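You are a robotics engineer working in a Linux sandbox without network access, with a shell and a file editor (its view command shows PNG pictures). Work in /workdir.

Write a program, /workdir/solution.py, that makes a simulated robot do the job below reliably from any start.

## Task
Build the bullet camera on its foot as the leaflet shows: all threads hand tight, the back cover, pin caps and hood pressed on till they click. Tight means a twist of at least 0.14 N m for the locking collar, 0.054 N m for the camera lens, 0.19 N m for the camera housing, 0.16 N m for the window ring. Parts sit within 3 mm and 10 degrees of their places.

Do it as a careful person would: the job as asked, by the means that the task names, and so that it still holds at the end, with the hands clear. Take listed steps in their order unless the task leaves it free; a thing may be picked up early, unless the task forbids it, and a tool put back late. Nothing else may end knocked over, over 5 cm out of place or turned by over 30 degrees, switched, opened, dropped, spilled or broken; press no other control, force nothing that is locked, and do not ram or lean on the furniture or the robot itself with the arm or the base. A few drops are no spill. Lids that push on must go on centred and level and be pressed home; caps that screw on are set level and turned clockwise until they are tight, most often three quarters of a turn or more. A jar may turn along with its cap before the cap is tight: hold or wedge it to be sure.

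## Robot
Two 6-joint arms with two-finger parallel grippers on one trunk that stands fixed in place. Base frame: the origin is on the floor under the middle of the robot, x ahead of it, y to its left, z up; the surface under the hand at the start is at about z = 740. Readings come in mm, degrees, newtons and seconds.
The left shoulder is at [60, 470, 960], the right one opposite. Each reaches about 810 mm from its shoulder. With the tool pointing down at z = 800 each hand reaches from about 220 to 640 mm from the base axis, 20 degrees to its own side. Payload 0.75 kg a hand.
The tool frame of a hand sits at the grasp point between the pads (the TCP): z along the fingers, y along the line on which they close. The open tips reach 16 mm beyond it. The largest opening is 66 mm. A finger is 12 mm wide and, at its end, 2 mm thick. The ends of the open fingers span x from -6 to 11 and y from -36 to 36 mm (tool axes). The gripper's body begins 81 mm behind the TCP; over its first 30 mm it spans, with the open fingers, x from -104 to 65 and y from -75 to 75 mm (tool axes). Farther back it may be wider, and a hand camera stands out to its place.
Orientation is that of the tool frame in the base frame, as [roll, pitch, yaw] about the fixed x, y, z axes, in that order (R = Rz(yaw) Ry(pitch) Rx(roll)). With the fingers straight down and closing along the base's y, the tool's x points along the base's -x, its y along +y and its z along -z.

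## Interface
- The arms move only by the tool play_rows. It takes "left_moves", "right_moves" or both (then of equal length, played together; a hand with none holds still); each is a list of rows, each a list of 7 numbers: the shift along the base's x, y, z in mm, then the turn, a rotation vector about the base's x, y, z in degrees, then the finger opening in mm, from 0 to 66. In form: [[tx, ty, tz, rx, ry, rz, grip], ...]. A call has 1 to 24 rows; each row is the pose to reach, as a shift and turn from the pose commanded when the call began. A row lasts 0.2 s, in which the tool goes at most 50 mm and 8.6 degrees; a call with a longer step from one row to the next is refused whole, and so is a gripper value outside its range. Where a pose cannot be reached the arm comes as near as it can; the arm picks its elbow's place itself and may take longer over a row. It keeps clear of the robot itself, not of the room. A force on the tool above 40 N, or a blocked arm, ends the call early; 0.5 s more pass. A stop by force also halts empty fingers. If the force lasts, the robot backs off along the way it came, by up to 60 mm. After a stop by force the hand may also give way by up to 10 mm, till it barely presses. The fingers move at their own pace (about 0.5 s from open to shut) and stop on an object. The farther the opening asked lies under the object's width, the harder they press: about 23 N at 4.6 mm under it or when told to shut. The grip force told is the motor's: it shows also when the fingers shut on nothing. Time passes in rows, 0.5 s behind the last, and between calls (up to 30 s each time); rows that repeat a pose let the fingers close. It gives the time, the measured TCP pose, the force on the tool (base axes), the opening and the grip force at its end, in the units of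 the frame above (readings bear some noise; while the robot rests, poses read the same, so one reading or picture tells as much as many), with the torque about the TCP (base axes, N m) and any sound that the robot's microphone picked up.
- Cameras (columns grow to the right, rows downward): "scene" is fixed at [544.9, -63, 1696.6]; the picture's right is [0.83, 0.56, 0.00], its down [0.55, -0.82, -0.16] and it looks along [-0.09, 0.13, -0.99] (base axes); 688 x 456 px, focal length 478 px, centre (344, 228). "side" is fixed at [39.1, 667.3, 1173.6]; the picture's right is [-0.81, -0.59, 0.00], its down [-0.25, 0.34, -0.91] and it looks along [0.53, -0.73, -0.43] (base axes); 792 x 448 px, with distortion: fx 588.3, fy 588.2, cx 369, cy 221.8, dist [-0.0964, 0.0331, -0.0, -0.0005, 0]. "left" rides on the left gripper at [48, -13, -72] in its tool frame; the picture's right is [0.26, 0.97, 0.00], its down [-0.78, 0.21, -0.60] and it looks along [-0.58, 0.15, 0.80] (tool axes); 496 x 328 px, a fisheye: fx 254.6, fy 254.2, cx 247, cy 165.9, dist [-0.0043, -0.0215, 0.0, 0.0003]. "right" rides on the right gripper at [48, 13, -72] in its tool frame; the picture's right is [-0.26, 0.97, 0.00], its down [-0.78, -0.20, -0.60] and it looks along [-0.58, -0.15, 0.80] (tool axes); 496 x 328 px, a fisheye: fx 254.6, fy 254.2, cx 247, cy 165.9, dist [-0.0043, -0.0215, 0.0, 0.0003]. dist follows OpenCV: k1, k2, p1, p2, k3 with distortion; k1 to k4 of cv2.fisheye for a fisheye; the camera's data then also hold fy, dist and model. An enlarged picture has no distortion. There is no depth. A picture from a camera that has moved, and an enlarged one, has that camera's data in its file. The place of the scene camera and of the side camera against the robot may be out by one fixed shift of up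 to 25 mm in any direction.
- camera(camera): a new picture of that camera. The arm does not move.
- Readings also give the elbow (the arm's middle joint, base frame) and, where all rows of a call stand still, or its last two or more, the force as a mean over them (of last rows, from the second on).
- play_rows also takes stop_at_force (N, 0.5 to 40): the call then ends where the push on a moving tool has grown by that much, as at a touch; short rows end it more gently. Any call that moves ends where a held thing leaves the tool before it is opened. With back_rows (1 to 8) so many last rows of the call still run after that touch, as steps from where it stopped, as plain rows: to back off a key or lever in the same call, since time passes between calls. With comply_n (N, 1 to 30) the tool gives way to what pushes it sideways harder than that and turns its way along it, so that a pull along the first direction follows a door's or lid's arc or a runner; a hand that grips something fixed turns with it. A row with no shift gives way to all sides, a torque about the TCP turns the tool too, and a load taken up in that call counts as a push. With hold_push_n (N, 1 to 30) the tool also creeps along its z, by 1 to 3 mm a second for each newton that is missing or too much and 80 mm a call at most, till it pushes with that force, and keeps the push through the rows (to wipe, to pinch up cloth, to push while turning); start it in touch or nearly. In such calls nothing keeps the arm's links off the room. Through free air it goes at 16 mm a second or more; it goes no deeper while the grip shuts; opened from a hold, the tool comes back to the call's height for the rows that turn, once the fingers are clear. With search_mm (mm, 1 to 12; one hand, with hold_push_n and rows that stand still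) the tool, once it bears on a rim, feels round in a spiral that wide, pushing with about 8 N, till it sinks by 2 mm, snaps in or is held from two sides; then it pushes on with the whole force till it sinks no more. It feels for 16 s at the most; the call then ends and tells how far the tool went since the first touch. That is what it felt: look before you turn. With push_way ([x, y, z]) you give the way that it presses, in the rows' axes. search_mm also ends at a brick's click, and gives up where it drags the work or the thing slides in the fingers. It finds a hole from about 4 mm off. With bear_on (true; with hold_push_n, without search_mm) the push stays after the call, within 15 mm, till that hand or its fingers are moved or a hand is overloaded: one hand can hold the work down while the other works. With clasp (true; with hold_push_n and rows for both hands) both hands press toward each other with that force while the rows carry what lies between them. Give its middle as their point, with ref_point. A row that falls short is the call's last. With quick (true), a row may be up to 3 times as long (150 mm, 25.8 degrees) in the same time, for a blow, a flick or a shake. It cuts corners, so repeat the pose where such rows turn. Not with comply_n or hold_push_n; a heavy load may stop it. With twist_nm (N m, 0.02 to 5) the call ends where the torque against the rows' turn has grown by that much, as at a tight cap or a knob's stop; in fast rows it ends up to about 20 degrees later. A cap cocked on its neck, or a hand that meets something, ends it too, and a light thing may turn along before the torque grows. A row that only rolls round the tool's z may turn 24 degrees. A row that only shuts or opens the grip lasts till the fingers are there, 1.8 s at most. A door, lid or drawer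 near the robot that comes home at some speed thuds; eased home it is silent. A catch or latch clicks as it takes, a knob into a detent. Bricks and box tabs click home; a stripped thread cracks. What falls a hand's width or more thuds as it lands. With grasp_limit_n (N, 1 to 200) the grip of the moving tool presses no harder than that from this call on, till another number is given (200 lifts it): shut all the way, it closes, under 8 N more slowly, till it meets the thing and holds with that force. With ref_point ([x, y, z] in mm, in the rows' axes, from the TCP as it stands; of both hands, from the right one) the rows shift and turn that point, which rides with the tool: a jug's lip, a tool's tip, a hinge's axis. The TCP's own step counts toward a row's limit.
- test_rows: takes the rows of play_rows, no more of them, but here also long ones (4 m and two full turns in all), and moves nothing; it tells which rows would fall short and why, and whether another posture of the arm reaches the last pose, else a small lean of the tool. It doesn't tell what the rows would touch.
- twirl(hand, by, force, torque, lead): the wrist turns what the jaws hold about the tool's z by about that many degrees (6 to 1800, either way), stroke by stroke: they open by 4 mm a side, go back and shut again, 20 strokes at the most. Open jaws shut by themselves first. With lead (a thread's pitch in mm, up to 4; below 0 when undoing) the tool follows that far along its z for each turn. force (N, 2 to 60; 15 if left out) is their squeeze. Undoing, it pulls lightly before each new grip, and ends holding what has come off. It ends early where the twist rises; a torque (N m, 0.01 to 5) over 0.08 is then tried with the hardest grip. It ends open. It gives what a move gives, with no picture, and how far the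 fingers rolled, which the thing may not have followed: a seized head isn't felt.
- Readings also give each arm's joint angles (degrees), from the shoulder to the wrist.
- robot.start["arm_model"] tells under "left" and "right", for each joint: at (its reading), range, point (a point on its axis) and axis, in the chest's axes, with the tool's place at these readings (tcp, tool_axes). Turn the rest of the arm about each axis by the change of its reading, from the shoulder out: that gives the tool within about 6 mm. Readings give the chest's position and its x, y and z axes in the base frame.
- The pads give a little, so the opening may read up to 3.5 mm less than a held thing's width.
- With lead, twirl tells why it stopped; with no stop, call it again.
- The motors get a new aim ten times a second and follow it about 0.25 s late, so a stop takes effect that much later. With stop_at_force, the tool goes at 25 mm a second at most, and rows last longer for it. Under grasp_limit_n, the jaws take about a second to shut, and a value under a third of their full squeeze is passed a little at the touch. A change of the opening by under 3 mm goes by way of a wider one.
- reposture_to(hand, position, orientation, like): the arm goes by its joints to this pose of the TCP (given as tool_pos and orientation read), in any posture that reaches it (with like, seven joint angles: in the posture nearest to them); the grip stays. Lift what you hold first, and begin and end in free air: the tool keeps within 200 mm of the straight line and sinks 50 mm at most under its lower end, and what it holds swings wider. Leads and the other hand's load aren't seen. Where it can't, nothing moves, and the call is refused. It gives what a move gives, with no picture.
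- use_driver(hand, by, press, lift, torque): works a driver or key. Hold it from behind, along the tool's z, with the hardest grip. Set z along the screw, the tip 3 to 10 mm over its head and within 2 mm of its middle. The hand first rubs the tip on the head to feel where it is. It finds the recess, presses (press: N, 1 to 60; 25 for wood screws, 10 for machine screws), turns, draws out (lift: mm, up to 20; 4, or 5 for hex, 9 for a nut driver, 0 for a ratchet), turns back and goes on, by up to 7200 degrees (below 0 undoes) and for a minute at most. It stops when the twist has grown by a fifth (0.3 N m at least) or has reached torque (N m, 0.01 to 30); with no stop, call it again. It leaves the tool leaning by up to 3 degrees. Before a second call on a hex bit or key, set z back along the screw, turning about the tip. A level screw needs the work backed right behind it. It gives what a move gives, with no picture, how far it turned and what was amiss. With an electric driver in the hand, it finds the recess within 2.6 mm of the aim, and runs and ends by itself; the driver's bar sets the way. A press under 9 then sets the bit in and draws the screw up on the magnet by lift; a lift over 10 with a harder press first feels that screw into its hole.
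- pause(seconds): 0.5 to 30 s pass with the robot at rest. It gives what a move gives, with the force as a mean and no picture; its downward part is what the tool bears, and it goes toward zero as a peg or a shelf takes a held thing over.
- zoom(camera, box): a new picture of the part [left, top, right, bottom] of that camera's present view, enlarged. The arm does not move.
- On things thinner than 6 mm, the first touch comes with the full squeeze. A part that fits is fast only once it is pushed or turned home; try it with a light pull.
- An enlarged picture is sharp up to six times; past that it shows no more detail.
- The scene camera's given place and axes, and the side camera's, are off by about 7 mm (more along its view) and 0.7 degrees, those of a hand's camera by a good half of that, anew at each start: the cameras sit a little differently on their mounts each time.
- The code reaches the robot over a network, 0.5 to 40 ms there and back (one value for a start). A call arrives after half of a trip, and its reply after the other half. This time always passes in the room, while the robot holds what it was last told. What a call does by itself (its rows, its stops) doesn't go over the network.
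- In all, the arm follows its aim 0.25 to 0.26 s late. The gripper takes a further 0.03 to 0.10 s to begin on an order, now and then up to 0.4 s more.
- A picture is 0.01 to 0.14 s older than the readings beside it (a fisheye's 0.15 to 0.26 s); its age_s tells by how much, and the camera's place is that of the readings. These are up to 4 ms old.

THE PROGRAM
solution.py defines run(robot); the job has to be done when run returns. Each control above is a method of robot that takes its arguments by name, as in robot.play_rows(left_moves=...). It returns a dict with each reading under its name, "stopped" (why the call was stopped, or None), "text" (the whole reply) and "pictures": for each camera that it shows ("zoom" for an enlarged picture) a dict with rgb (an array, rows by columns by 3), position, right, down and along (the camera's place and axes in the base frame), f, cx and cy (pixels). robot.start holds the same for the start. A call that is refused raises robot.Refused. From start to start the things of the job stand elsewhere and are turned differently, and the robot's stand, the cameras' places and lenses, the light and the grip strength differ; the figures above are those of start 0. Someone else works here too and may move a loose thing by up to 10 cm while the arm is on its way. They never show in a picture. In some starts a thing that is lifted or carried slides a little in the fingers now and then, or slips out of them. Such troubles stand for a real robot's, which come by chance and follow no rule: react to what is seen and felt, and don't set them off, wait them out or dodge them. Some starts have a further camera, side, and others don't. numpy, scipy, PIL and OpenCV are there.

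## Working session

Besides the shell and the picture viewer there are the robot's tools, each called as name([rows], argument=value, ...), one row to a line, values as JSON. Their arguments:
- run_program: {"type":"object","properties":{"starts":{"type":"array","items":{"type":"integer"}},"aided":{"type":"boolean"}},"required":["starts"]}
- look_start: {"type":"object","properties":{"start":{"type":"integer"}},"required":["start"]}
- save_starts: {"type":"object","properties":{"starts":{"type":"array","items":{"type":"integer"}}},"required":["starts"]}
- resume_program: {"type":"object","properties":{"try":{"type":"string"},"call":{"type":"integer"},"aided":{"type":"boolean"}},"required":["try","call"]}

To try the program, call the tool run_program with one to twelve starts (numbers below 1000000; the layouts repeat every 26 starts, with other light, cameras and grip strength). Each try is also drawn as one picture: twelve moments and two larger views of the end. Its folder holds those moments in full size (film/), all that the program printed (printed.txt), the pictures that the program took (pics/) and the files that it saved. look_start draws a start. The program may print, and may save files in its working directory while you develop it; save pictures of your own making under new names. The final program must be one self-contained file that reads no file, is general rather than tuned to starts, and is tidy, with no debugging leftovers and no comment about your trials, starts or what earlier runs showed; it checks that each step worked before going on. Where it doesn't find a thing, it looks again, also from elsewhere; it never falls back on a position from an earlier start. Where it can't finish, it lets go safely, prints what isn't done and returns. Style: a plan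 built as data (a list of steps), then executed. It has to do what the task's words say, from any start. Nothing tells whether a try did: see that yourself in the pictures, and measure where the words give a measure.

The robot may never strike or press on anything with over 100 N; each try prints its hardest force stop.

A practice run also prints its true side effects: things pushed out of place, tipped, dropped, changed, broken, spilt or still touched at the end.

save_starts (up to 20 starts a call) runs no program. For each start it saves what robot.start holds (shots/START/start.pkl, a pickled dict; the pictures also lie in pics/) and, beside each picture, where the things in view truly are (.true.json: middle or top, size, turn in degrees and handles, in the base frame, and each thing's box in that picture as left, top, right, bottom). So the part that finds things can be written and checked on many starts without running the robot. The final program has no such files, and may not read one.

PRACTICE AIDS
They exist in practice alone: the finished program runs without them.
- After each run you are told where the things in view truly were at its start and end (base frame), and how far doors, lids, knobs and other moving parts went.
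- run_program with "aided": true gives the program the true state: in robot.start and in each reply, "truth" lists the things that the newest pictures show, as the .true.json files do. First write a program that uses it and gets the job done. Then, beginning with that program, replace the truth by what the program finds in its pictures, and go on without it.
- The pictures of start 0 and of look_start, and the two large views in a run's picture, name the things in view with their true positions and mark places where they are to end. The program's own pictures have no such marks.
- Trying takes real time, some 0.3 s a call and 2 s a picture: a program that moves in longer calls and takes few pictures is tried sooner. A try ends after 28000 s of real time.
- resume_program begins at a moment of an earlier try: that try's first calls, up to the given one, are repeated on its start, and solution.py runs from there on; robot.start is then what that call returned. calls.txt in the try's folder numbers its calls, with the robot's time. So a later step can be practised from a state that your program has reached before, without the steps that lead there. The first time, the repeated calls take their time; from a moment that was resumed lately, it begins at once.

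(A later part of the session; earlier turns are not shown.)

run_program(starts=[168,169,170,171,172,173,174,175,176,177,178,179], aided=false)

```text
start 168: the program ran to its end; ended at 2303 s after 1728 calls; force stops 0; side effects: none; picture: runs/046_start168/film.png
truly, at the start (base frame, mm): sealing ring middle [575.0, 351.0, 760.0], turned -90.0 degrees; power board middle [485.0, 355.0, 763.0], turned -90.0 degrees; sensor board middle [395.0, 355.0, 763.0], turned -90.0 degrees; infrared board middle [395.0, 275.0, 762.0], turned -90.0 degrees; short spacer middle [549.0, -60.0, 755.0], turned -144.0 degrees; short spacer middle [352.0, 248.0, 755.0], turned 50.0 degrees; short spacer middle [482.0, 52.0, 755.0], turned 20.0 degrees; short spacer middle [399.0, -120.0, 755.0], turned 110.0 degrees; locking collar middle [289.0, 279.0, 746.0], turned -145.0 degrees; back cover middle [576.0, 203.0, 788.0], turned -55.0 degrees; camera lens middle [435.0, -60.0, 763.0], turned -175.0 degrees; pin cap middle [391.0, -150.0, 756.0], turned -7.0 degrees; pin cap middle [627.0, -186.0, 746.0], turned 79.0 degrees; camera housing middle [461.0, -140.0, 777.0], turned 105.0 degrees; window ring middle [328.0, -64.0, 758.0], turned 152.0 degrees; sun hood middle [367.0, 96.0, 773.0], turned -154.0 degrees
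truly, at the end (base frame, mm): sealing ring middle [530.0, 120.0, 808.0], turned -108.0 degrees; power board middle [530.0, 120.0, 822.0], turned -89.0 degrees; sensor board middle [531.0, 120.0, 835.0], turned -90.0 degrees; infrared board middle [531.0, 120.0, 847.0], turned -90.0 degrees; short spacer middle [530.0, 103.0, 837.0], turned -27.0 degrees; short spacer middle [530.0, 104.0, 824.0], turned -56.0 degrees; short spacer middle [530.0, 137.0, 837.0], turned -4.0 degrees; short spacer middle [529.0, 137.0, 824.0], turned 168.0 degrees; locking collar middle [530.0, 120.0, 786.0], turned -13.0 degrees; back cover middle [530.0, 120.0, 814.0], turned 90.0 degrees; camera lens middle [531.0, 120.0, 847.0], turned 156.0 degrees; pin cap middle [530.0, 103.0, 851.0], turned -37.0 degrees; camera housing middle [530.0, 120.0, 837.0], turned 133.0 degrees; window ring middle [530.0, 120.0, 867.0], turned -176.0 degrees; sun hood middle [530.0, 120.0, 872.0], turned -88.0 degrees; red t-shirt middle [420.0, -370.0, 773.0], its own corners (two of the hem, then the upper outer ends) [[403.0, -236.0, 758.0], [396.0, -355.0, 812.0], [543.0, -276.0, 746.0], [333.0, -284.0, 789.0]], the middle of its top edge [459.0, -496.0, 757.0], 14% lying open
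cover: the cover left the fingers
spacer: no spacer is in sight
The camera is built.

start 169: the program ran to its end; ended at 1977 s after 1573 calls; force stops 0; side effects: none; picture: runs/046_start169/film.png
truly, at the start (base frame, mm): sealing ring middle [575.0, 351.0, 760.0], turned -90.0 degrees; power board middle [485.0, 355.0, 763.0], turned -90.0 degrees; sensor board middle [395.0, 355.0, 763.0], turned -90.0 degrees; infrared board middle [395.0, 275.0, 762.0], turned -90.0 degrees; short spacer middle [593.0, -48.0, 755.0], turned 172.0 degrees; short spacer middle [464.0, -87.0, 755.0], turned -86.0 degrees; short spacer middle [296.0, 81.0, 745.0], turned -68.0 degrees; short spacer middle [329.0, -122.0, 755.0], turned -71.0 degrees; locking collar middle [501.0, -121.0, 756.0], turned -12.0 degrees; back cover middle [509.0, 4.0, 788.0], turned 24.0 degrees; camera lens middle [446.0, 300.0, 763.0], turned -43.0 degrees; pin cap middle [508.0, -195.0, 746.0], turned -39.0 degrees; pin cap middle [493.0, -169.0, 756.0], turned 7.0 degrees; camera housing middle [433.0, -171.0, 777.0], turned -90.0 degrees; window ring middle [310.0, 140.0, 755.0], turned 83.0 degrees; sun hood middle [355.0, -45.0, 773.0], turned 117.0 degrees
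truly, at the end (base frame, mm): sealing ring middle [530.0, 121.0, 808.0], turned -109.0 degrees; power board middle [530.0, 121.0, 822.0], turned -88.0 degrees; sensor board middle [530.0, 119.0, 835.0], turned -89.0 degrees; infrared board middle [530.0, 120.0, 847.0], turned -89.0 degrees; short spacer middle [530.0, 137.0, 837.0], turned 173.0 degrees; short spacer middle [530.0, 103.0, 824.0], turned -112.0 degrees; short spacer middle [530.0, 137.0, 824.0], turned -76.0 degrees; locking collar middle [530.0, 120.0, 786.0], turned 38.0 degrees; back cover middle [530.0, 120.0, 814.0], turned 91.0 degrees; camera lens middle [530.0, 119.0, 847.0], turned -162.0 degrees; pin cap middle [530.0, 103.0, 851.0], turned 157.0 degrees; camera housing middle [530.0, 120.0, 837.0], turned 60.0 degrees; window ring middle [530.0, 120.0, 867.0], turned -144.0 degrees; sun hood middle [530.0, 120.0, 872.0], turned -90.0 degrees; red t-shirt middle [420.0, -370.0, 773.0], its own corners (two of the hem, then the upper outer ends) [[403.0, -236.0, 758.0], [396.0, -355.0, 812.0], [543.0, -276.0, 746.0], [333.0, -284.0, 789.0]], the middle of its top edge [459.0, -496.0, 757.0], 14% lying open; grey washing basket middle [430.0, -376.0, 760.0], turned -90.0 degrees
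The camera is built.

start 170: the program ran to its end; ended at 1620 s after 1350 calls; force stops 0; side effects: none; picture: runs/046_start170/film.png
truly, at the start (base frame, mm): sealing ring middle [575.0, 251.0, 760.0], turned -90.0 degrees; power board middle [485.0, 255.0, 763.0], turned -90.0 degrees; sensor board middle [395.0, 255.0, 763.0], turned -90.0 degrees; infrared board middle [395.0, 175.0, 762.0], turned -90.0 degrees; short spacer middle [343.0, 29.0, 755.0], turned -166.0 degrees; short spacer middle [356.0, 88.0, 755.0], turned -54.0 degrees; short spacer middle [609.0, 73.0, 755.0], turned 120.0 degrees; short spacer middle [632.0, -214.0, 755.0], turned -105.0 degrees; locking collar middle [472.0, -170.0, 756.0], turned 55.0 degrees; back cover middle [295.0, 143.0, 778.0], turned -154.0 degrees; camera lens middle [324.0, -103.0, 763.0], turned -50.0 degrees; pin cap middle [599.0, 157.0, 756.0], turned -123.0 degrees; pin cap middle [394.0, 73.0, 756.0], turned 152.0 degrees; camera housing middle [306.0, -197.0, 774.0], turned -17.0 degrees; window ring middle [564.0, -138.0, 758.0], turned -101.0 degrees; sun hood middle [478.0, -253.0, 773.0], turned 116.0 degrees
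truly, at the end (base frame, mm): sealing ring middle [530.0, 20.0, 808.0], turned -141.0 degrees; power board middle [530.0, 20.0, 822.0], turned -91.0 degrees; sensor board middle [530.0, 20.0, 835.0], turned -92.0 degrees; infrared board middle [531.0, 20.0, 847.0], turned -92.0 degrees; short spacer middle [530.0, 37.0, 824.0], turned -66.0 degrees; short spacer middle [530.0, 3.0, 824.0], turned 73.0 degrees; short spacer middle [531.0, 37.0, 837.0], turned 144.0 degrees; short spacer middle [530.0, 3.0, 837.0], turned -71.0 degrees; locking collar middle [530.0, 20.0, 786.0], turned 154.0 degrees; back cover middle [530.0, 20.0, 814.0], turned 88.0 degrees; camera lens middle [530.0, 20.0, 847.0], turned -31.0 degrees; pin cap middle [531.0, 37.0, 851.0], turned -153.0 degrees; pin cap middle [530.0, 3.0, 851.0], turned -153.0 degrees; camera housing middle [530.0, 20.0, 837.0], turned -152.0 degrees; window ring middle [530.0, 20.0, 867.0], turned -120.0 degrees; sun hood middle [530.0, 20.0, 872.0], turned -92.0 degrees
The camera is built.

start 171: the program ran to its end; ended at 2075 s after 1672 calls; force stops 0; side effects: none; picture: runs/046_start171/film.png
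truly, at the start (base frame, mm): sealing ring middle [575.0, 251.0, 760.0], turned -90.0 degrees; power board middle [485.0, 255.0, 763.0], turned -90.0 degrees; sensor board middle [395.0, 255.0, 763.0], turned -90.0 degrees; infrared board middle [395.0, 175.0, 762.0], turned -90.0 degrees; short spacer middle [650.0, 269.0, 745.0], turned 21.0 degrees; short spacer middle [293.0, 100.0, 745.0], turned -100.0 degrees; short spacer middle [307.0, 238.0, 744.0], turned -88.0 degrees; locking collar middle [361.0, 89.0, 756.0], turned 136.0 degrees; back cover middle [582.0, 112.0, 788.0], turned 6.0 degrees; camera lens middle [619.0, -207.0, 763.0], turned 95.0 degrees; pin cap middle [455.0, -158.0, 756.0], turned 35.0 degrees; pin cap middle [332.0, -97.0, 756.0], turned -107.0 degrees; camera housing middle [539.0, -147.0, 777.0], turned 19.0 degrees; window ring middle [440.0, 75.0, 758.0], turned -103.0 degrees; sun hood middle [540.0, -261.0, 773.0], turned 95.0 degrees; camera kit board middle [480.0, 20.0, 752.0], turned -90.0 degrees
truly, at the end (base frame, mm): sealing ring middle [530.0, 20.0, 808.0], turned -141.0 degrees; power board middle [530.0, 19.0, 822.0], turned -91.0 degrees; sensor board middle [531.0, 20.0, 835.0], turned -91.0 degrees; infrared board middle [531.0, 20.0, 847.0], turned -91.0 degrees; short spacer middle [530.0, 3.0, 837.0], turned -49.0 degrees; short spacer middle [531.0, 3.0, 824.0], turned 151.0 degrees; short spacer middle [531.0, 37.0, 837.0], turned 177.0 degrees; locking collar middle [530.0, 20.0, 786.0], turned -106.0 degrees; back cover middle [530.0, 20.0, 814.0], turned -91.0 degrees; camera lens middle [531.0, 20.0, 847.0], turned 85.0 degrees; pin cap middle [531.0, 37.0, 851.0], turned -53.0 degrees; pin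 cap middle [530.0, 3.0, 851.0], turned 24.0 degrees; camera housing middle [530.0, 20.0, 837.0], turned -21.0 degrees; window ring middle [530.0, 20.0, 867.0], turned -135.0 degrees; sun hood middle [530.0, 20.0, 872.0], turned -89.0 degrees; red t-shirt middle [420.0, -470.0, 773.0], its own corners (two of the hem, then the upper outer ends) [[403.0, -336.0, 758.0], [396.0, -455.0, 812.0], [543.0, -376.0, 746.0], [333.0, -384.0, 789.0]], the middle of its top edge [459.0, -596.0, 757.0], 14% lying open
The camera is built.

start 172: the program ran to its end; ended at 3999 s after 1945 calls; force stops 0; side effects: none; picture: runs/046_start172/film.png
truly, at the start (base frame, mm): sealing ring middle [575.0, 251.0, 760.0], turned -90.0 degrees; power board middle [485.0, 255.0, 763.0], turned -90.0 degrees; sensor board middle [395.0, 255.0, 763.0], turned -90.0 degrees; infrared board middle [395.0, 175.0, 762.0], turned -90.0 degrees; short spacer middle [490.0, -189.0, 755.0], turned 148.0 degrees; short spacer middle [357.0, -219.0, 755.0], turned 27.0 degrees; short spacer middle [469.0, 188.0, 755.0], turned -79.0 degrees; locking collar middle [391.0, -110.0, 756.0], turned -30.0 degrees; back cover middle [327.0, 46.0, 788.0], turned 85.0 degrees; camera lens middle [490.0, -92.0, 763.0], turned 149.0 degrees; pin cap middle [347.0, 220.0, 756.0], turned -9.0 degrees; pin cap middle [440.0, -219.0, 756.0], turned 157.0 degrees; camera housing middle [507.0, 122.0, 777.0], turned 126.0 degrees; window ring middle [619.0, -18.0, 758.0], turned 49.0 degrees; sun hood middle [514.0, -264.0, 773.0], turned -14.0 degrees; camera kit board middle [480.0, 20.0, 752.0], turned -90.0 degrees
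truly, at the end (base frame, mm): sealing ring middle [575.0, 251.0, 760.0], turned -90.0 degrees; power board middle [485.0, 255.0, 763.0], turned -90.0 degrees; sensor board middle [395.0, 255.0, 763.0], turned -90.0 degrees; infrared board middle [395.0, 175.0, 762.0], turned -90.0 degrees; short spacer middle [490.0, -189.0, 755.0], turned 148.0 degrees; short spacer middle [357.0, -219.0, 755.0], turned 27.0 degrees; short spacer middle [469.0, 188.0, 755.0], turned -79.0 degrees; short spacer middle [545.0, 197.0, 755.0], turned -178.0 degrees; locking collar middle [391.0, -110.0, 756.0], turned -30.0 degrees; back cover middle [327.0, 46.0, 788.0], turned 85.0 degrees; camera lens middle [490.0, -92.0, 763.0], turned 149.0 degrees; pin cap middle [347.0, 220.0, 756.0], turned -9.0 degrees; pin cap middle [440.0, -219.0, 756.0], turned 157.0 degrees; camera housing middle [507.0, 122.0, 777.0], turned 126.0 degrees; window ring middle [619.0, -18.0, 758.0], turned 49.0 degrees; sun hood middle [512.0, -264.0, 773.0], turned -12.0 degrees
collar: no collar is in sight
collar: no collar is in sight
collar: no collar is in sight
collar: no collar is in sight
collar: no collar is in sight
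collar: no collar is in sight
collar: no collar is in sight
collar: no collar is in sight
collar: no collar is in sight
collar: no collar is in sight
Stopped: the collar could not be put on. Not put on: collar, cover, seal, power, spacer, spacer, sensor, spacer, spacer, lens, infrared, cap, cap, housing, window, hood.

start 173: the program ran to its end; ended at 2659 s after 2037 calls; force stops 0; side effects: none; picture: runs/046_start173/film.png
truly, at the start (base frame, mm): sealing ring middle [575.0, 151.0, 760.0], turned -90.0 degrees; power board middle [485.0, 155.0, 763.0], turned -90.0 degrees; sensor board middle [395.0, 155.0, 763.0], turned -90.0 degrees; infrared board middle [395.0, 75.0, 762.0], turned -90.0 degrees; short spacer middle [413.0, 253.0, 745.0], turned -147.0 degrees; short spacer middle [436.0, -359.0, 755.0], turned 124.0 degrees; short spacer middle [291.0, 146.0, 745.0], turned -115.0 degrees; short spacer middle [481.0, -364.0, 755.0], turned 81.0 degrees; locking collar middle [309.0, -147.0, 752.0], turned -131.0 degrees; back cover middle [298.0, -56.0, 778.0], turned 9.0 degrees; camera lens middle [609.0, -56.0, 763.0], turned 14.0 degrees; pin cap middle [326.0, 12.0, 756.0], turned -153.0 degrees; pin cap middle [605.0, -115.0, 756.0], turned 148.0 degrees; camera housing middle [597.0, -227.0, 777.0], turned 80.0 degrees; window ring middle [304.0, -230.0, 754.0], turned 46.0 degrees; sun hood middle [495.0, -283.0, 773.0], turned -10.0 degrees
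truly, at the end (base frame, mm): sealing ring middle [531.0, -80.0, 808.0], turned -160.0 degrees; power board middle [531.0, -80.0, 822.0], turned -92.0 degrees; sensor board middle [530.0, -79.0, 835.0], turned -92.0 degrees; infrared board middle [531.0, -80.0, 847.0], turned -92.0 degrees; short spacer middle [531.0, -63.0, 837.0], turned -106.0 degrees; short spacer middle [531.0, -63.0, 824.0], turned -128.0 degrees; short spacer middle [530.0, -97.0, 837.0], turned -158.0 degrees; short spacer middle [530.0, -97.0, 824.0], turned -131.0 degrees; locking collar middle [531.0, -80.0, 786.0], turned 65.0 degrees; back cover middle [531.0, -80.0, 814.0], turned -92.0 degrees; camera lens middle [530.0, -79.0, 847.0], turned -74.0 degrees; pin cap middle [530.0, -97.0, 851.0], turned -156.0 degrees; pin cap middle [531.0, -63.0, 851.0], turned 155.0 degrees; camera housing middle [531.0, -80.0, 837.0], turned 89.0 degrees; window ring middle [531.0, -80.0, 867.0], turned -98.0 degrees; sun hood middle [531.0, -80.0, 872.0], turned -91.0 degrees
spacer: no spacer is in sight
spacer: no spacer is in sight
spacer: no spacer is in sight
spacer: no spacer is in sight
spacer: no spacer is in sight
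The camera is built.

start 174: the program ran to its end; ended at 2258 s after 1780 calls; force stops 1, the hardest at 40 N; side effects: none; picture: runs/046_start174/film.png
truly, at the start (base frame, mm): sealing ring middle [575.0, 151.0, 760.0], turned -90.0 degrees; power board middle [485.0, 155.0, 763.0], turned -90.0 degrees; sensor board middle [395.0, 155.0, 763.0], turned -90.0 degrees; infrared board middle [395.0, 75.0, 762.0], turned -90.0 degrees; short spacer middle [612.0, -46.0, 755.0], turned 77.0 degrees; short spacer middle [650.0, -63.0, 744.0], turned -93.0 degrees; short spacer middle [647.0, -201.0, 745.0], turned -21.0 degrees; locking collar middle [455.0, -87.0, 756.0], turned -102.0 degrees; back cover middle [433.0, 238.0, 778.0], turned 83.0 degrees; camera lens middle [542.0, -373.0, 763.0], turned -88.0 degrees; pin cap middle [437.0, 82.0, 756.0], turned 178.0 degrees; pin cap middle [344.0, -109.0, 756.0], turned -46.0 degrees; camera housing middle [575.0, 10.0, 777.0], turned -7.0 degrees; window ring middle [566.0, -253.0, 758.0], turned 13.0 degrees; sun hood middle [327.0, -201.0, 773.0], turned 158.0 degrees; camera kit board middle [480.0, -80.0, 752.0], turned -90.0 degrees
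truly, at the end (base frame, mm): sealing ring middle [531.0, -80.0, 808.0], turned -150.0 degrees; power board middle [531.0, -80.0, 822.0], turned -91.0 degrees; sensor board middle [530.0, -80.0, 835.0], turned -89.0 degrees; infrared board middle [531.0, -80.0, 847.0], turned -90.0 degrees; short spacer middle [530.0, -97.0, 824.0], turned 101.0 degrees; short spacer middle [531.0, -63.0, 837.0], turned -22.0 degrees; short spacer middle [530.0, -97.0, 837.0], turned 66.0 degrees; locking collar middle [531.0, -80.0, 786.0], turned -110.0 degrees; back cover middle [531.0, -80.0, 814.0], turned -91.0 degrees; camera lens middle [530.0, -80.0, 847.0], turned 74.0 degrees; pin cap middle [531.0, -63.0, 851.0], turned -155.0 degrees; pin cap middle [530.0, -97.0, 851.0], turned -147.0 degrees; camera housing middle [531.0, -80.0, 837.0], turned 14.0 degrees; window ring middle [531.0, -80.0, 867.0], turned 22.0 degrees; sun hood middle [531.0, -80.0, 872.0], turned -91.0 degrees; red t-shirt middle [420.0, -570.0, 773.0], its own corners (two of the hem, then the upper outer ends) [[403.0, -436.0, 758.0], [396.0, -555.0, 812.0], [543.0, -476.0, 746.0], [333.0, -484.0, 789.0]], the middle of its top edge [459.0, -696.0, 757.0], 14% lying open
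collar: the spacer has rolled away
collar: the spacer is not where it was
collar: the right arm was stopped
The camera is built.

start 175: the program ran to its end; ended at 1719 s after 1419 calls; force stops 0; side effects: none; picture: runs/046_start175/film.png
truly, at the start (base frame, mm): sealing ring middle [575.0, 151.0, 760.0], turned -90.0 degrees; power board middle [485.0, 155.0, 763.0], turned -90.0 degrees; sensor board middle [395.0, 155.0, 763.0], turned -90.0 degrees; infrared board middle [395.0, 75.0, 762.0], turned -90.0 degrees; short spacer middle [410.0, -128.0, 755.0], turned 85.0 degrees; short spacer middle [628.0, 138.0, 755.0], turned -135.0 degrees; short spacer middle [300.0, 53.0, 745.0], turned -57.0 degrees; short spacer middle [614.0, -123.0, 755.0], turned 94.0 degrees; locking collar middle [347.0, -78.0, 756.0], turned 95.0 degrees; back cover middle [629.0, -235.0, 788.0], turned -7.0 degrees; camera lens middle [520.0, 88.0, 763.0], turned 51.0 degrees; pin cap middle [427.0, -193.0, 756.0], turned -136.0 degrees; camera housing middle [297.0, -200.0, 772.0], turned -26.0 degrees; window ring middle [528.0, -192.0, 758.0], turned -15.0 degrees; sun hood middle [540.0, -291.0, 773.0], turned 61.0 degrees; camera kit board middle [480.0, -80.0, 752.0], turned -90.0 degrees
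truly, at the end (base frame, mm): sealing ring middle [532.0, -80.0, 808.0], turned -158.0 degrees; power board middle [531.0, -80.0, 822.0], turned -87.0 degrees; sensor board middle [531.0, -79.0, 835.0], turned -88.0 degrees; infrared board middle [531.0, -79.0, 847.0], turned -87.0 degrees; short spacer middle [532.0, -96.0, 824.0], turned 152.0 degrees; short spacer middle [530.0, -62.0, 837.0], turned -111.0 degrees; short spacer middle [530.0, -62.0, 824.0], turned -20.0 degrees; short spacer middle [532.0, -96.0, 837.0], turned 70.0 degrees; locking collar middle [531.0, -79.0, 786.0], turned -152.0 degrees; back cover middle [531.0, -79.0, 814.0], turned 93.0 degrees; camera lens middle [531.0, -79.0, 847.0], turned 92.0 degrees; pin cap middle [532.0, -96.0, 851.0], turned -45.0 degrees; camera housing middle [531.0, -79.0, 837.0], turned -165.0 degrees; window ring middle [531.0, -79.0, 867.0], turned -33.0 degrees; sun hood middle [531.0, -79.0, 872.0], turned -89.0 degrees; red t-shirt middle [420.0, -570.0, 773.0], its own corners (two of the hem, then the upper outer ends) [[403.0, -436.0, 758.0], [396.0, -555.0, 812.0], [543.0, -476.0, 746.0], [333.0, -484.0, 789.0]], the middle of its top edge [459.0, -696.0, 757.0], 14% lying open
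spacer: the spacer is not where it was
The camera is built.

start 176: the program ran to its end; ended at 2109 s after 1791 calls; force stops 0; side effects: none; picture: runs/046_start176/film.png
truly, at the start (base frame, mm): sealing ring middle [575.0, 151.0, 760.0], turned -90.0 degrees; power board middle [485.0, 155.0, 763.0], turned -90.0 degrees; sensor board middle [395.0, 155.0, 763.0], turned -90.0 degrees; infrared board middle [395.0, 75.0, 762.0], turned -90.0 degrees; short spacer middle [336.0, -98.0, 755.0], turned 150.0 degrees; short spacer middle [614.0, -61.0, 755.0], turned -4.0 degrees; short spacer middle [437.0, 86.0, 755.0], turned -144.0 degrees; short spacer middle [537.0, -153.0, 755.0], turned 127.0 degrees; locking collar middle [305.0, -173.0, 751.0], turned -59.0 degrees; back cover middle [587.0, 48.0, 788.0], turned -113.0 degrees; camera lens middle [423.0, -131.0, 763.0], turned -124.0 degrees; pin cap middle [455.0, -366.0, 756.0], turned -23.0 degrees; pin cap middle [333.0, 62.0, 756.0], turned -78.0 degrees; camera housing middle [343.0, -278.0, 777.0], turned 122.0 degrees; window ring middle [542.0, -355.0, 758.0], turned 27.0 degrees; sun hood middle [625.0, -184.0, 773.0], turned 96.0 degrees
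truly, at the end (base frame, mm): sealing ring middle [530.0, -80.0, 808.0], turned -149.0 degrees; power board middle [530.0, -80.0, 822.0], turned -88.0 degrees; sensor board middle [530.0, -80.0, 835.0], turned -89.0 degrees; infrared board middle [530.0, -80.0, 847.0], turned -89.0 degrees; short spacer middle [530.0, -98.0, 837.0], turned -17.0 degrees; short spacer middle [530.0, -63.0, 824.0], turned 23.0 degrees; short spacer middle [530.0, -63.0, 837.0], turned -113.0 degrees; short spacer middle [530.0, -98.0, 824.0], turned 99.0 degrees; locking collar middle [530.0, -80.0, 786.0], turned 154.0 degrees; back cover middle [530.0, -80.0, 814.0], turned -89.0 degrees; camera lens middle [530.0, -80.0, 847.0], turned 107.0 degrees; pin cap middle [530.0, -97.0, 851.0], turned 155.0 degrees; pin cap middle [530.0, -63.0, 851.0], turned -64.0 degrees; camera housing middle [530.0, -80.0, 837.0], turned 14.0 degrees; window ring middle [530.0, -80.0, 867.0], turned 179.0 degrees; sun hood middle [530.0, -80.0, 872.0], turned -91.0 degrees
cap: the cap does not go in
The camera is built.

start 177: the program ran to its end; ended at 2120 s after 1730 calls; force stops 0; side effects: none; picture: runs/046_start177/film.png
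truly, at the start (base frame, mm): sealing ring middle [575.0, 251.0, 760.0], turned -90.0 degrees; power board middle [485.0, 255.0, 763.0], turned -90.0 degrees; sensor board middle [395.0, 255.0, 763.0], turned -90.0 degrees; infrared board middle [395.0, 175.0, 762.0], turned -90.0 degrees; short spacer middle [420.0, -133.0, 755.0], turned 68.0 degrees; short spacer middle [298.0, -112.0, 745.0], turned 72.0 degrees; short spacer middle [293.0, 138.0, 745.0], turned 36.0 degrees; short spacer middle [481.0, -95.0, 755.0], turned 33.0 degrees; locking collar middle [420.0, 40.0, 756.0], turned 176.0 degrees; back cover middle [622.0, 72.0, 788.0], turned -33.0 degrees; camera lens middle [570.0, -275.0, 763.0], turned 26.0 degrees; pin cap middle [329.0, -140.0, 756.0], turned -148.0 degrees; pin cap middle [525.0, 136.0, 756.0], turned -96.0 degrees; camera housing middle [463.0, -271.0, 777.0], turned -156.0 degrees; window ring middle [377.0, -225.0, 758.0], turned -79.0 degrees; sun hood middle [565.0, -215.0, 773.0], turned -90.0 degrees
truly, at the end (base frame, mm): sealing ring middle [531.0, 20.0, 808.0], turned -139.0 degrees; power board middle [531.0, 20.0, 822.0], turned -90.0 degrees; sensor board middle [530.0, 19.0, 835.0], turned -90.0 degrees; infrared board middle [530.0, 19.0, 847.0], turned -90.0 degrees; short spacer middle [530.0, 2.0, 837.0], turned 157.0 degrees; short spacer middle [530.0, 36.0, 824.0], turned 113.0 degrees; short spacer middle [530.0, 3.0, 824.0], turned 169.0 degrees; short spacer middle [530.0, 36.0, 837.0], turned 102.0 degrees; locking collar middle [531.0, 19.0, 786.0], turned -123.0 degrees; back cover middle [531.0, 19.0, 814.0], turned -90.0 degrees; camera lens middle [530.0, 19.0, 847.0], turned 112.0 degrees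; pin cap middle [531.0, 2.0, 851.0], turned 6.0 degrees; pin cap middle [531.0, 36.0, 852.0], turned 176.0 degrees; camera housing middle [531.0, 19.0, 837.0], turned -6.0 degrees; window ring middle [531.0, 19.0, 867.0], turned 38.0 degrees; sun hood middle [531.0, 19.0, 872.0], turned -92.0 degrees
The camera is built.

start 178: the program ran to its end; ended at 1773 s after 1516 calls; force stops 0; side effects: none; picture: runs/046_start178/film.png
truly, at the start (base frame, mm): sealing ring middle [575.0, 201.0, 760.0], turned -90.0 degrees; power board middle [485.0, 205.0, 763.0], turned -90.0 degrees; sensor board middle [395.0, 205.0, 763.0], turned -90.0 degrees; infrared board middle [395.0, 125.0, 762.0], turned -90.0 degrees; short spacer middle [382.0, -39.0, 755.0], turned 147.0 degrees; short spacer middle [422.0, 18.0, 755.0], turned -52.0 degrees; short spacer middle [301.0, 34.0, 745.0], turned 125.0 degrees; short spacer middle [365.0, 50.0, 755.0], turned -111.0 degrees; locking collar middle [506.0, -98.0, 756.0], turned -113.0 degrees; back cover middle [304.0, 193.0, 778.0], turned 19.0 degrees; camera lens middle [287.0, 77.0, 753.0], turned 89.0 degrees; pin cap middle [322.0, -246.0, 756.0], turned -69.0 degrees; pin cap middle [395.0, -329.0, 756.0], turned -96.0 degrees; camera housing middle [582.0, -136.0, 777.0], turned 158.0 degrees; window ring middle [326.0, -104.0, 758.0], turned -97.0 degrees; sun hood middle [531.0, -296.0, 773.0], turned -161.0 degrees
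truly, at the end (base frame, mm): sealing ring middle [531.0, -30.0, 808.0], turned -151.0 degrees; power board middle [531.0, -30.0, 822.0], turned -90.0 degrees; sensor board middle [530.0, -30.0, 835.0], turned -90.0 degrees; infrared board middle [531.0, -30.0, 847.0], turned -90.0 degrees; short spacer middle [530.0, -47.0, 837.0], turned 105.0 degrees; short spacer middle [530.0, -13.0, 824.0], turned -77.0 degrees; short spacer middle [530.0, -13.0, 837.0], turned 130.0 degrees; short spacer middle [530.0, -47.0, 824.0], turned -112.0 degrees; locking collar middle [530.0, -29.0, 786.0], turned -144.0 degrees; back cover middle [530.0, -29.0, 814.0], turned -90.0 degrees; camera lens middle [530.0, -30.0, 847.0], turned 70.0 degrees; pin cap middle [530.0, -46.0, 851.0], turned -129.0 degrees; pin cap middle [530.0, -12.0, 851.0], turned 66.0 degrees; camera housing middle [530.0, -29.0, 837.0], turned 168.0 degrees; window ring middle [530.0, -29.0, 867.0], turned 121.0 degrees; sun hood middle [530.0, -29.0, 872.0], turned -90.0 degrees
The camera is built.

start 179: the program ran to its end; ended at 1939 s after 1512 calls; force stops 0; side effects: none; picture: runs/046_start179/film.png
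truly, at the start (base frame, mm): sealing ring middle [575.0, 301.0, 760.0], turned -90.0 degrees; power board middle [485.0, 305.0, 763.0], turned -90.0 degrees; sensor board middle [395.0, 305.0, 763.0], turned -90.0 degrees; infrared board middle [395.0, 225.0, 762.0], turned -90.0 degrees; short spacer middle [296.0, -109.0, 745.0], turned 53.0 degrees; short spacer middle [327.0, -100.0, 755.0], turned -69.0 degrees; short spacer middle [329.0, -26.0, 755.0], turned 51.0 degrees; short spacer middle [590.0, 64.0, 755.0], turned -154.0 degrees; locking collar middle [549.0, 132.0, 756.0], turned -154.0 degrees; back cover middle [568.0, -127.0, 788.0], turned 177.0 degrees; camera lens middle [494.0, 228.0, 763.0], turned 168.0 degrees; pin cap middle [290.0, 112.0, 746.0], turned 125.0 degrees; pin cap middle [625.0, -79.0, 756.0], turned -5.0 degrees; camera housing middle [544.0, -213.0, 777.0], turned -70.0 degrees; window ring middle [388.0, -158.0, 758.0], turned 27.0 degrees; sun hood middle [669.0, -206.0, 769.0], turned 48.0 degrees
truly, at the end (base frame, mm): sealing ring middle [531.0, 69.0, 808.0], turned -118.0 degrees; power board middle [531.0, 69.0, 822.0], turned -88.0 degrees; sensor board middle [531.0, 70.0, 835.0], turned -89.0 degrees; infrared board middle [531.0, 70.0, 847.0], turned -88.0 degrees; short spacer middle [530.0, 87.0, 837.0], turned 85.0 degrees; short spacer middle [531.0, 53.0, 837.0], turned -62.0 degrees; short spacer middle [530.0, 87.0, 824.0], turned 80.0 degrees; short spacer middle [531.0, 52.0, 824.0], turned -156.0 degrees; locking collar middle [531.0, 70.0, 786.0], turned -123.0 degrees; back cover middle [531.0, 70.0, 814.0], turned 91.0 degrees; camera lens middle [531.0, 70.0, 847.0], turned 37.0 degrees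; pin cap middle [531.0, 53.0, 851.0], turned -148.0 degrees; camera housing middle [531.0, 70.0, 837.0], turned 11.0 degrees; window ring middle [531.0, 69.0, 867.0], turned 137.0 degrees; sun hood middle [531.0, 69.0, 872.0], turned -90.0 degrees; red t-shirt middle [420.0, -420.0, 773.0], its own corners (two of the hem, then the upper outer ends) [[403.0, -286.0, 758.0], [396.0, -405.0, 812.0], [543.0, -326.0, 746.0], [333.0, -334.0, 789.0]], the middle of its top edge [459.0, -546.0, 757.0], 14% lying open
The camera is built.
```

```bash
cd /workdir && cmp solution.py /tmp/final.py && echo same && ls runs/046_start172 runs/046_start172/pics | head -60 && cat runs/046_start172/printed.txt | head -40
```

```text
same
runs/046_start172:
calls.txt
film
film.png
pics
printed.txt
solution.py

runs/046_start172/pics:
000_left.json
000_left.png
000_right.json
000_right.png
000_scene.json
000_scene.png
000_side.json
000_side.png
004_left.json
004_left.png
007_right.json
007_right.png
008_scene.json
008_scene.png
014_zoom.json
014_zoom.png
016_left.json
016_left.png
020_zoom.json
020_zoom.png
022_left.json
022_left.png
026_left.json
026_left.png
030_left.json
030_left.png
033_left.json
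033_left.png
037_left.json
037_left.png
040_left.json
040_left.png
044_left.json
044_left.png
047_left.json
047_left.png
052_zoom.json
052_zoom.png
055_right.json
055_right.png
058_zoom.json
058_zoom.png
060_right.json
060_right.png
064_right.json
064_right.png
068_right.json
068_right.png
071_right.json
071_right.png
075_right.json
collar: no collar is in sight
collar: no collar is in sight
collar: no collar is in sight
collar: no collar is in sight
collar: no collar is in sight
collar: no collar is in sight
collar: no collar is in sight
collar: no collar is in sight
collar: no collar is in sight
collar: no collar is in sight
Stopped: the collar could not be put on. Not put on: collar, cover, seal, power, spacer, spacer, sensor, spacer, spacer, lens, infrared, cap, cap, housing, window, hood.
```

View /workdir/runs/046_start172/film.png

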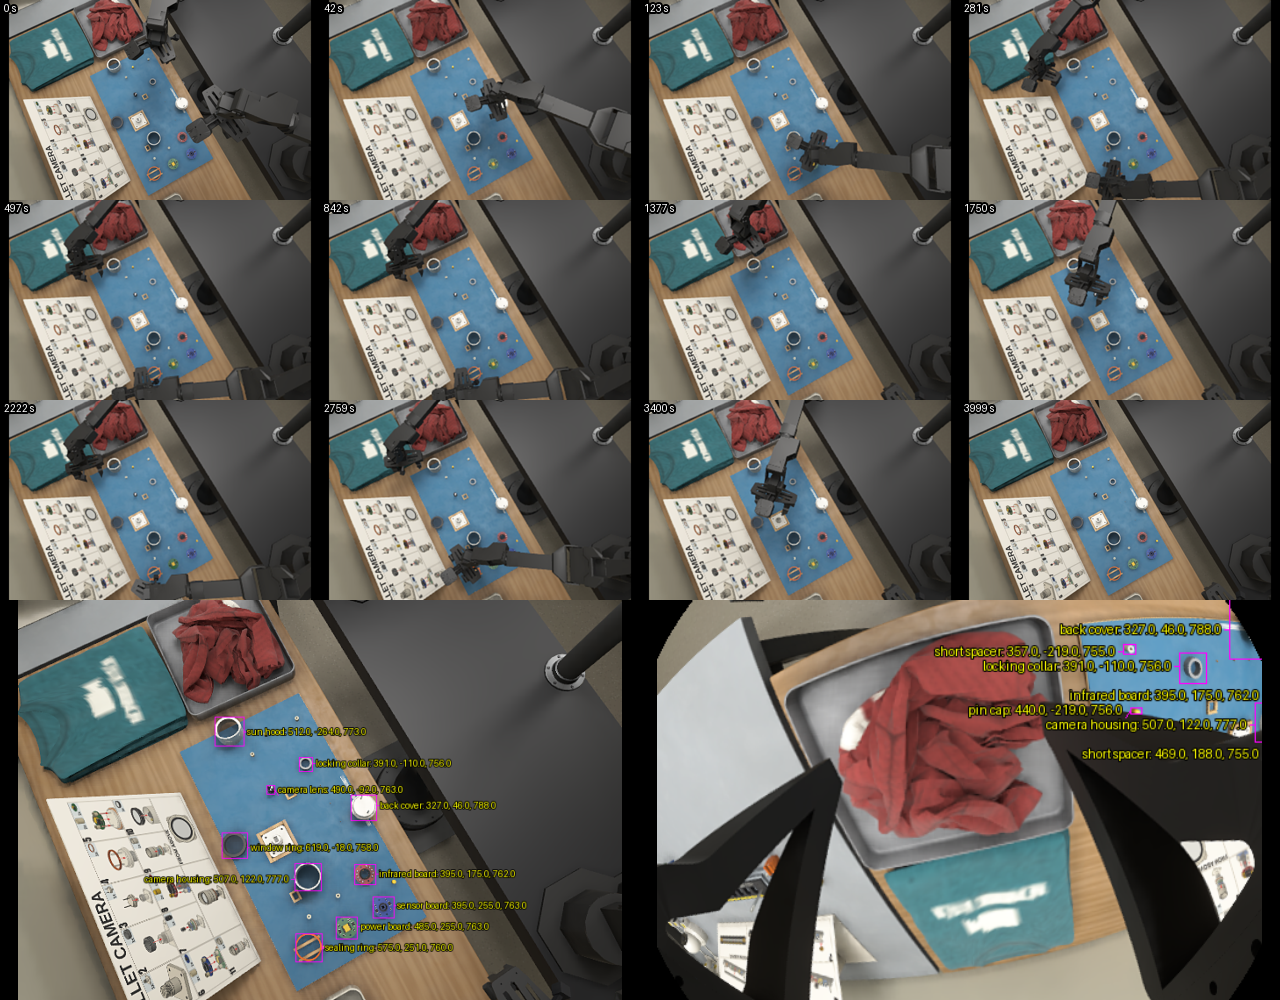

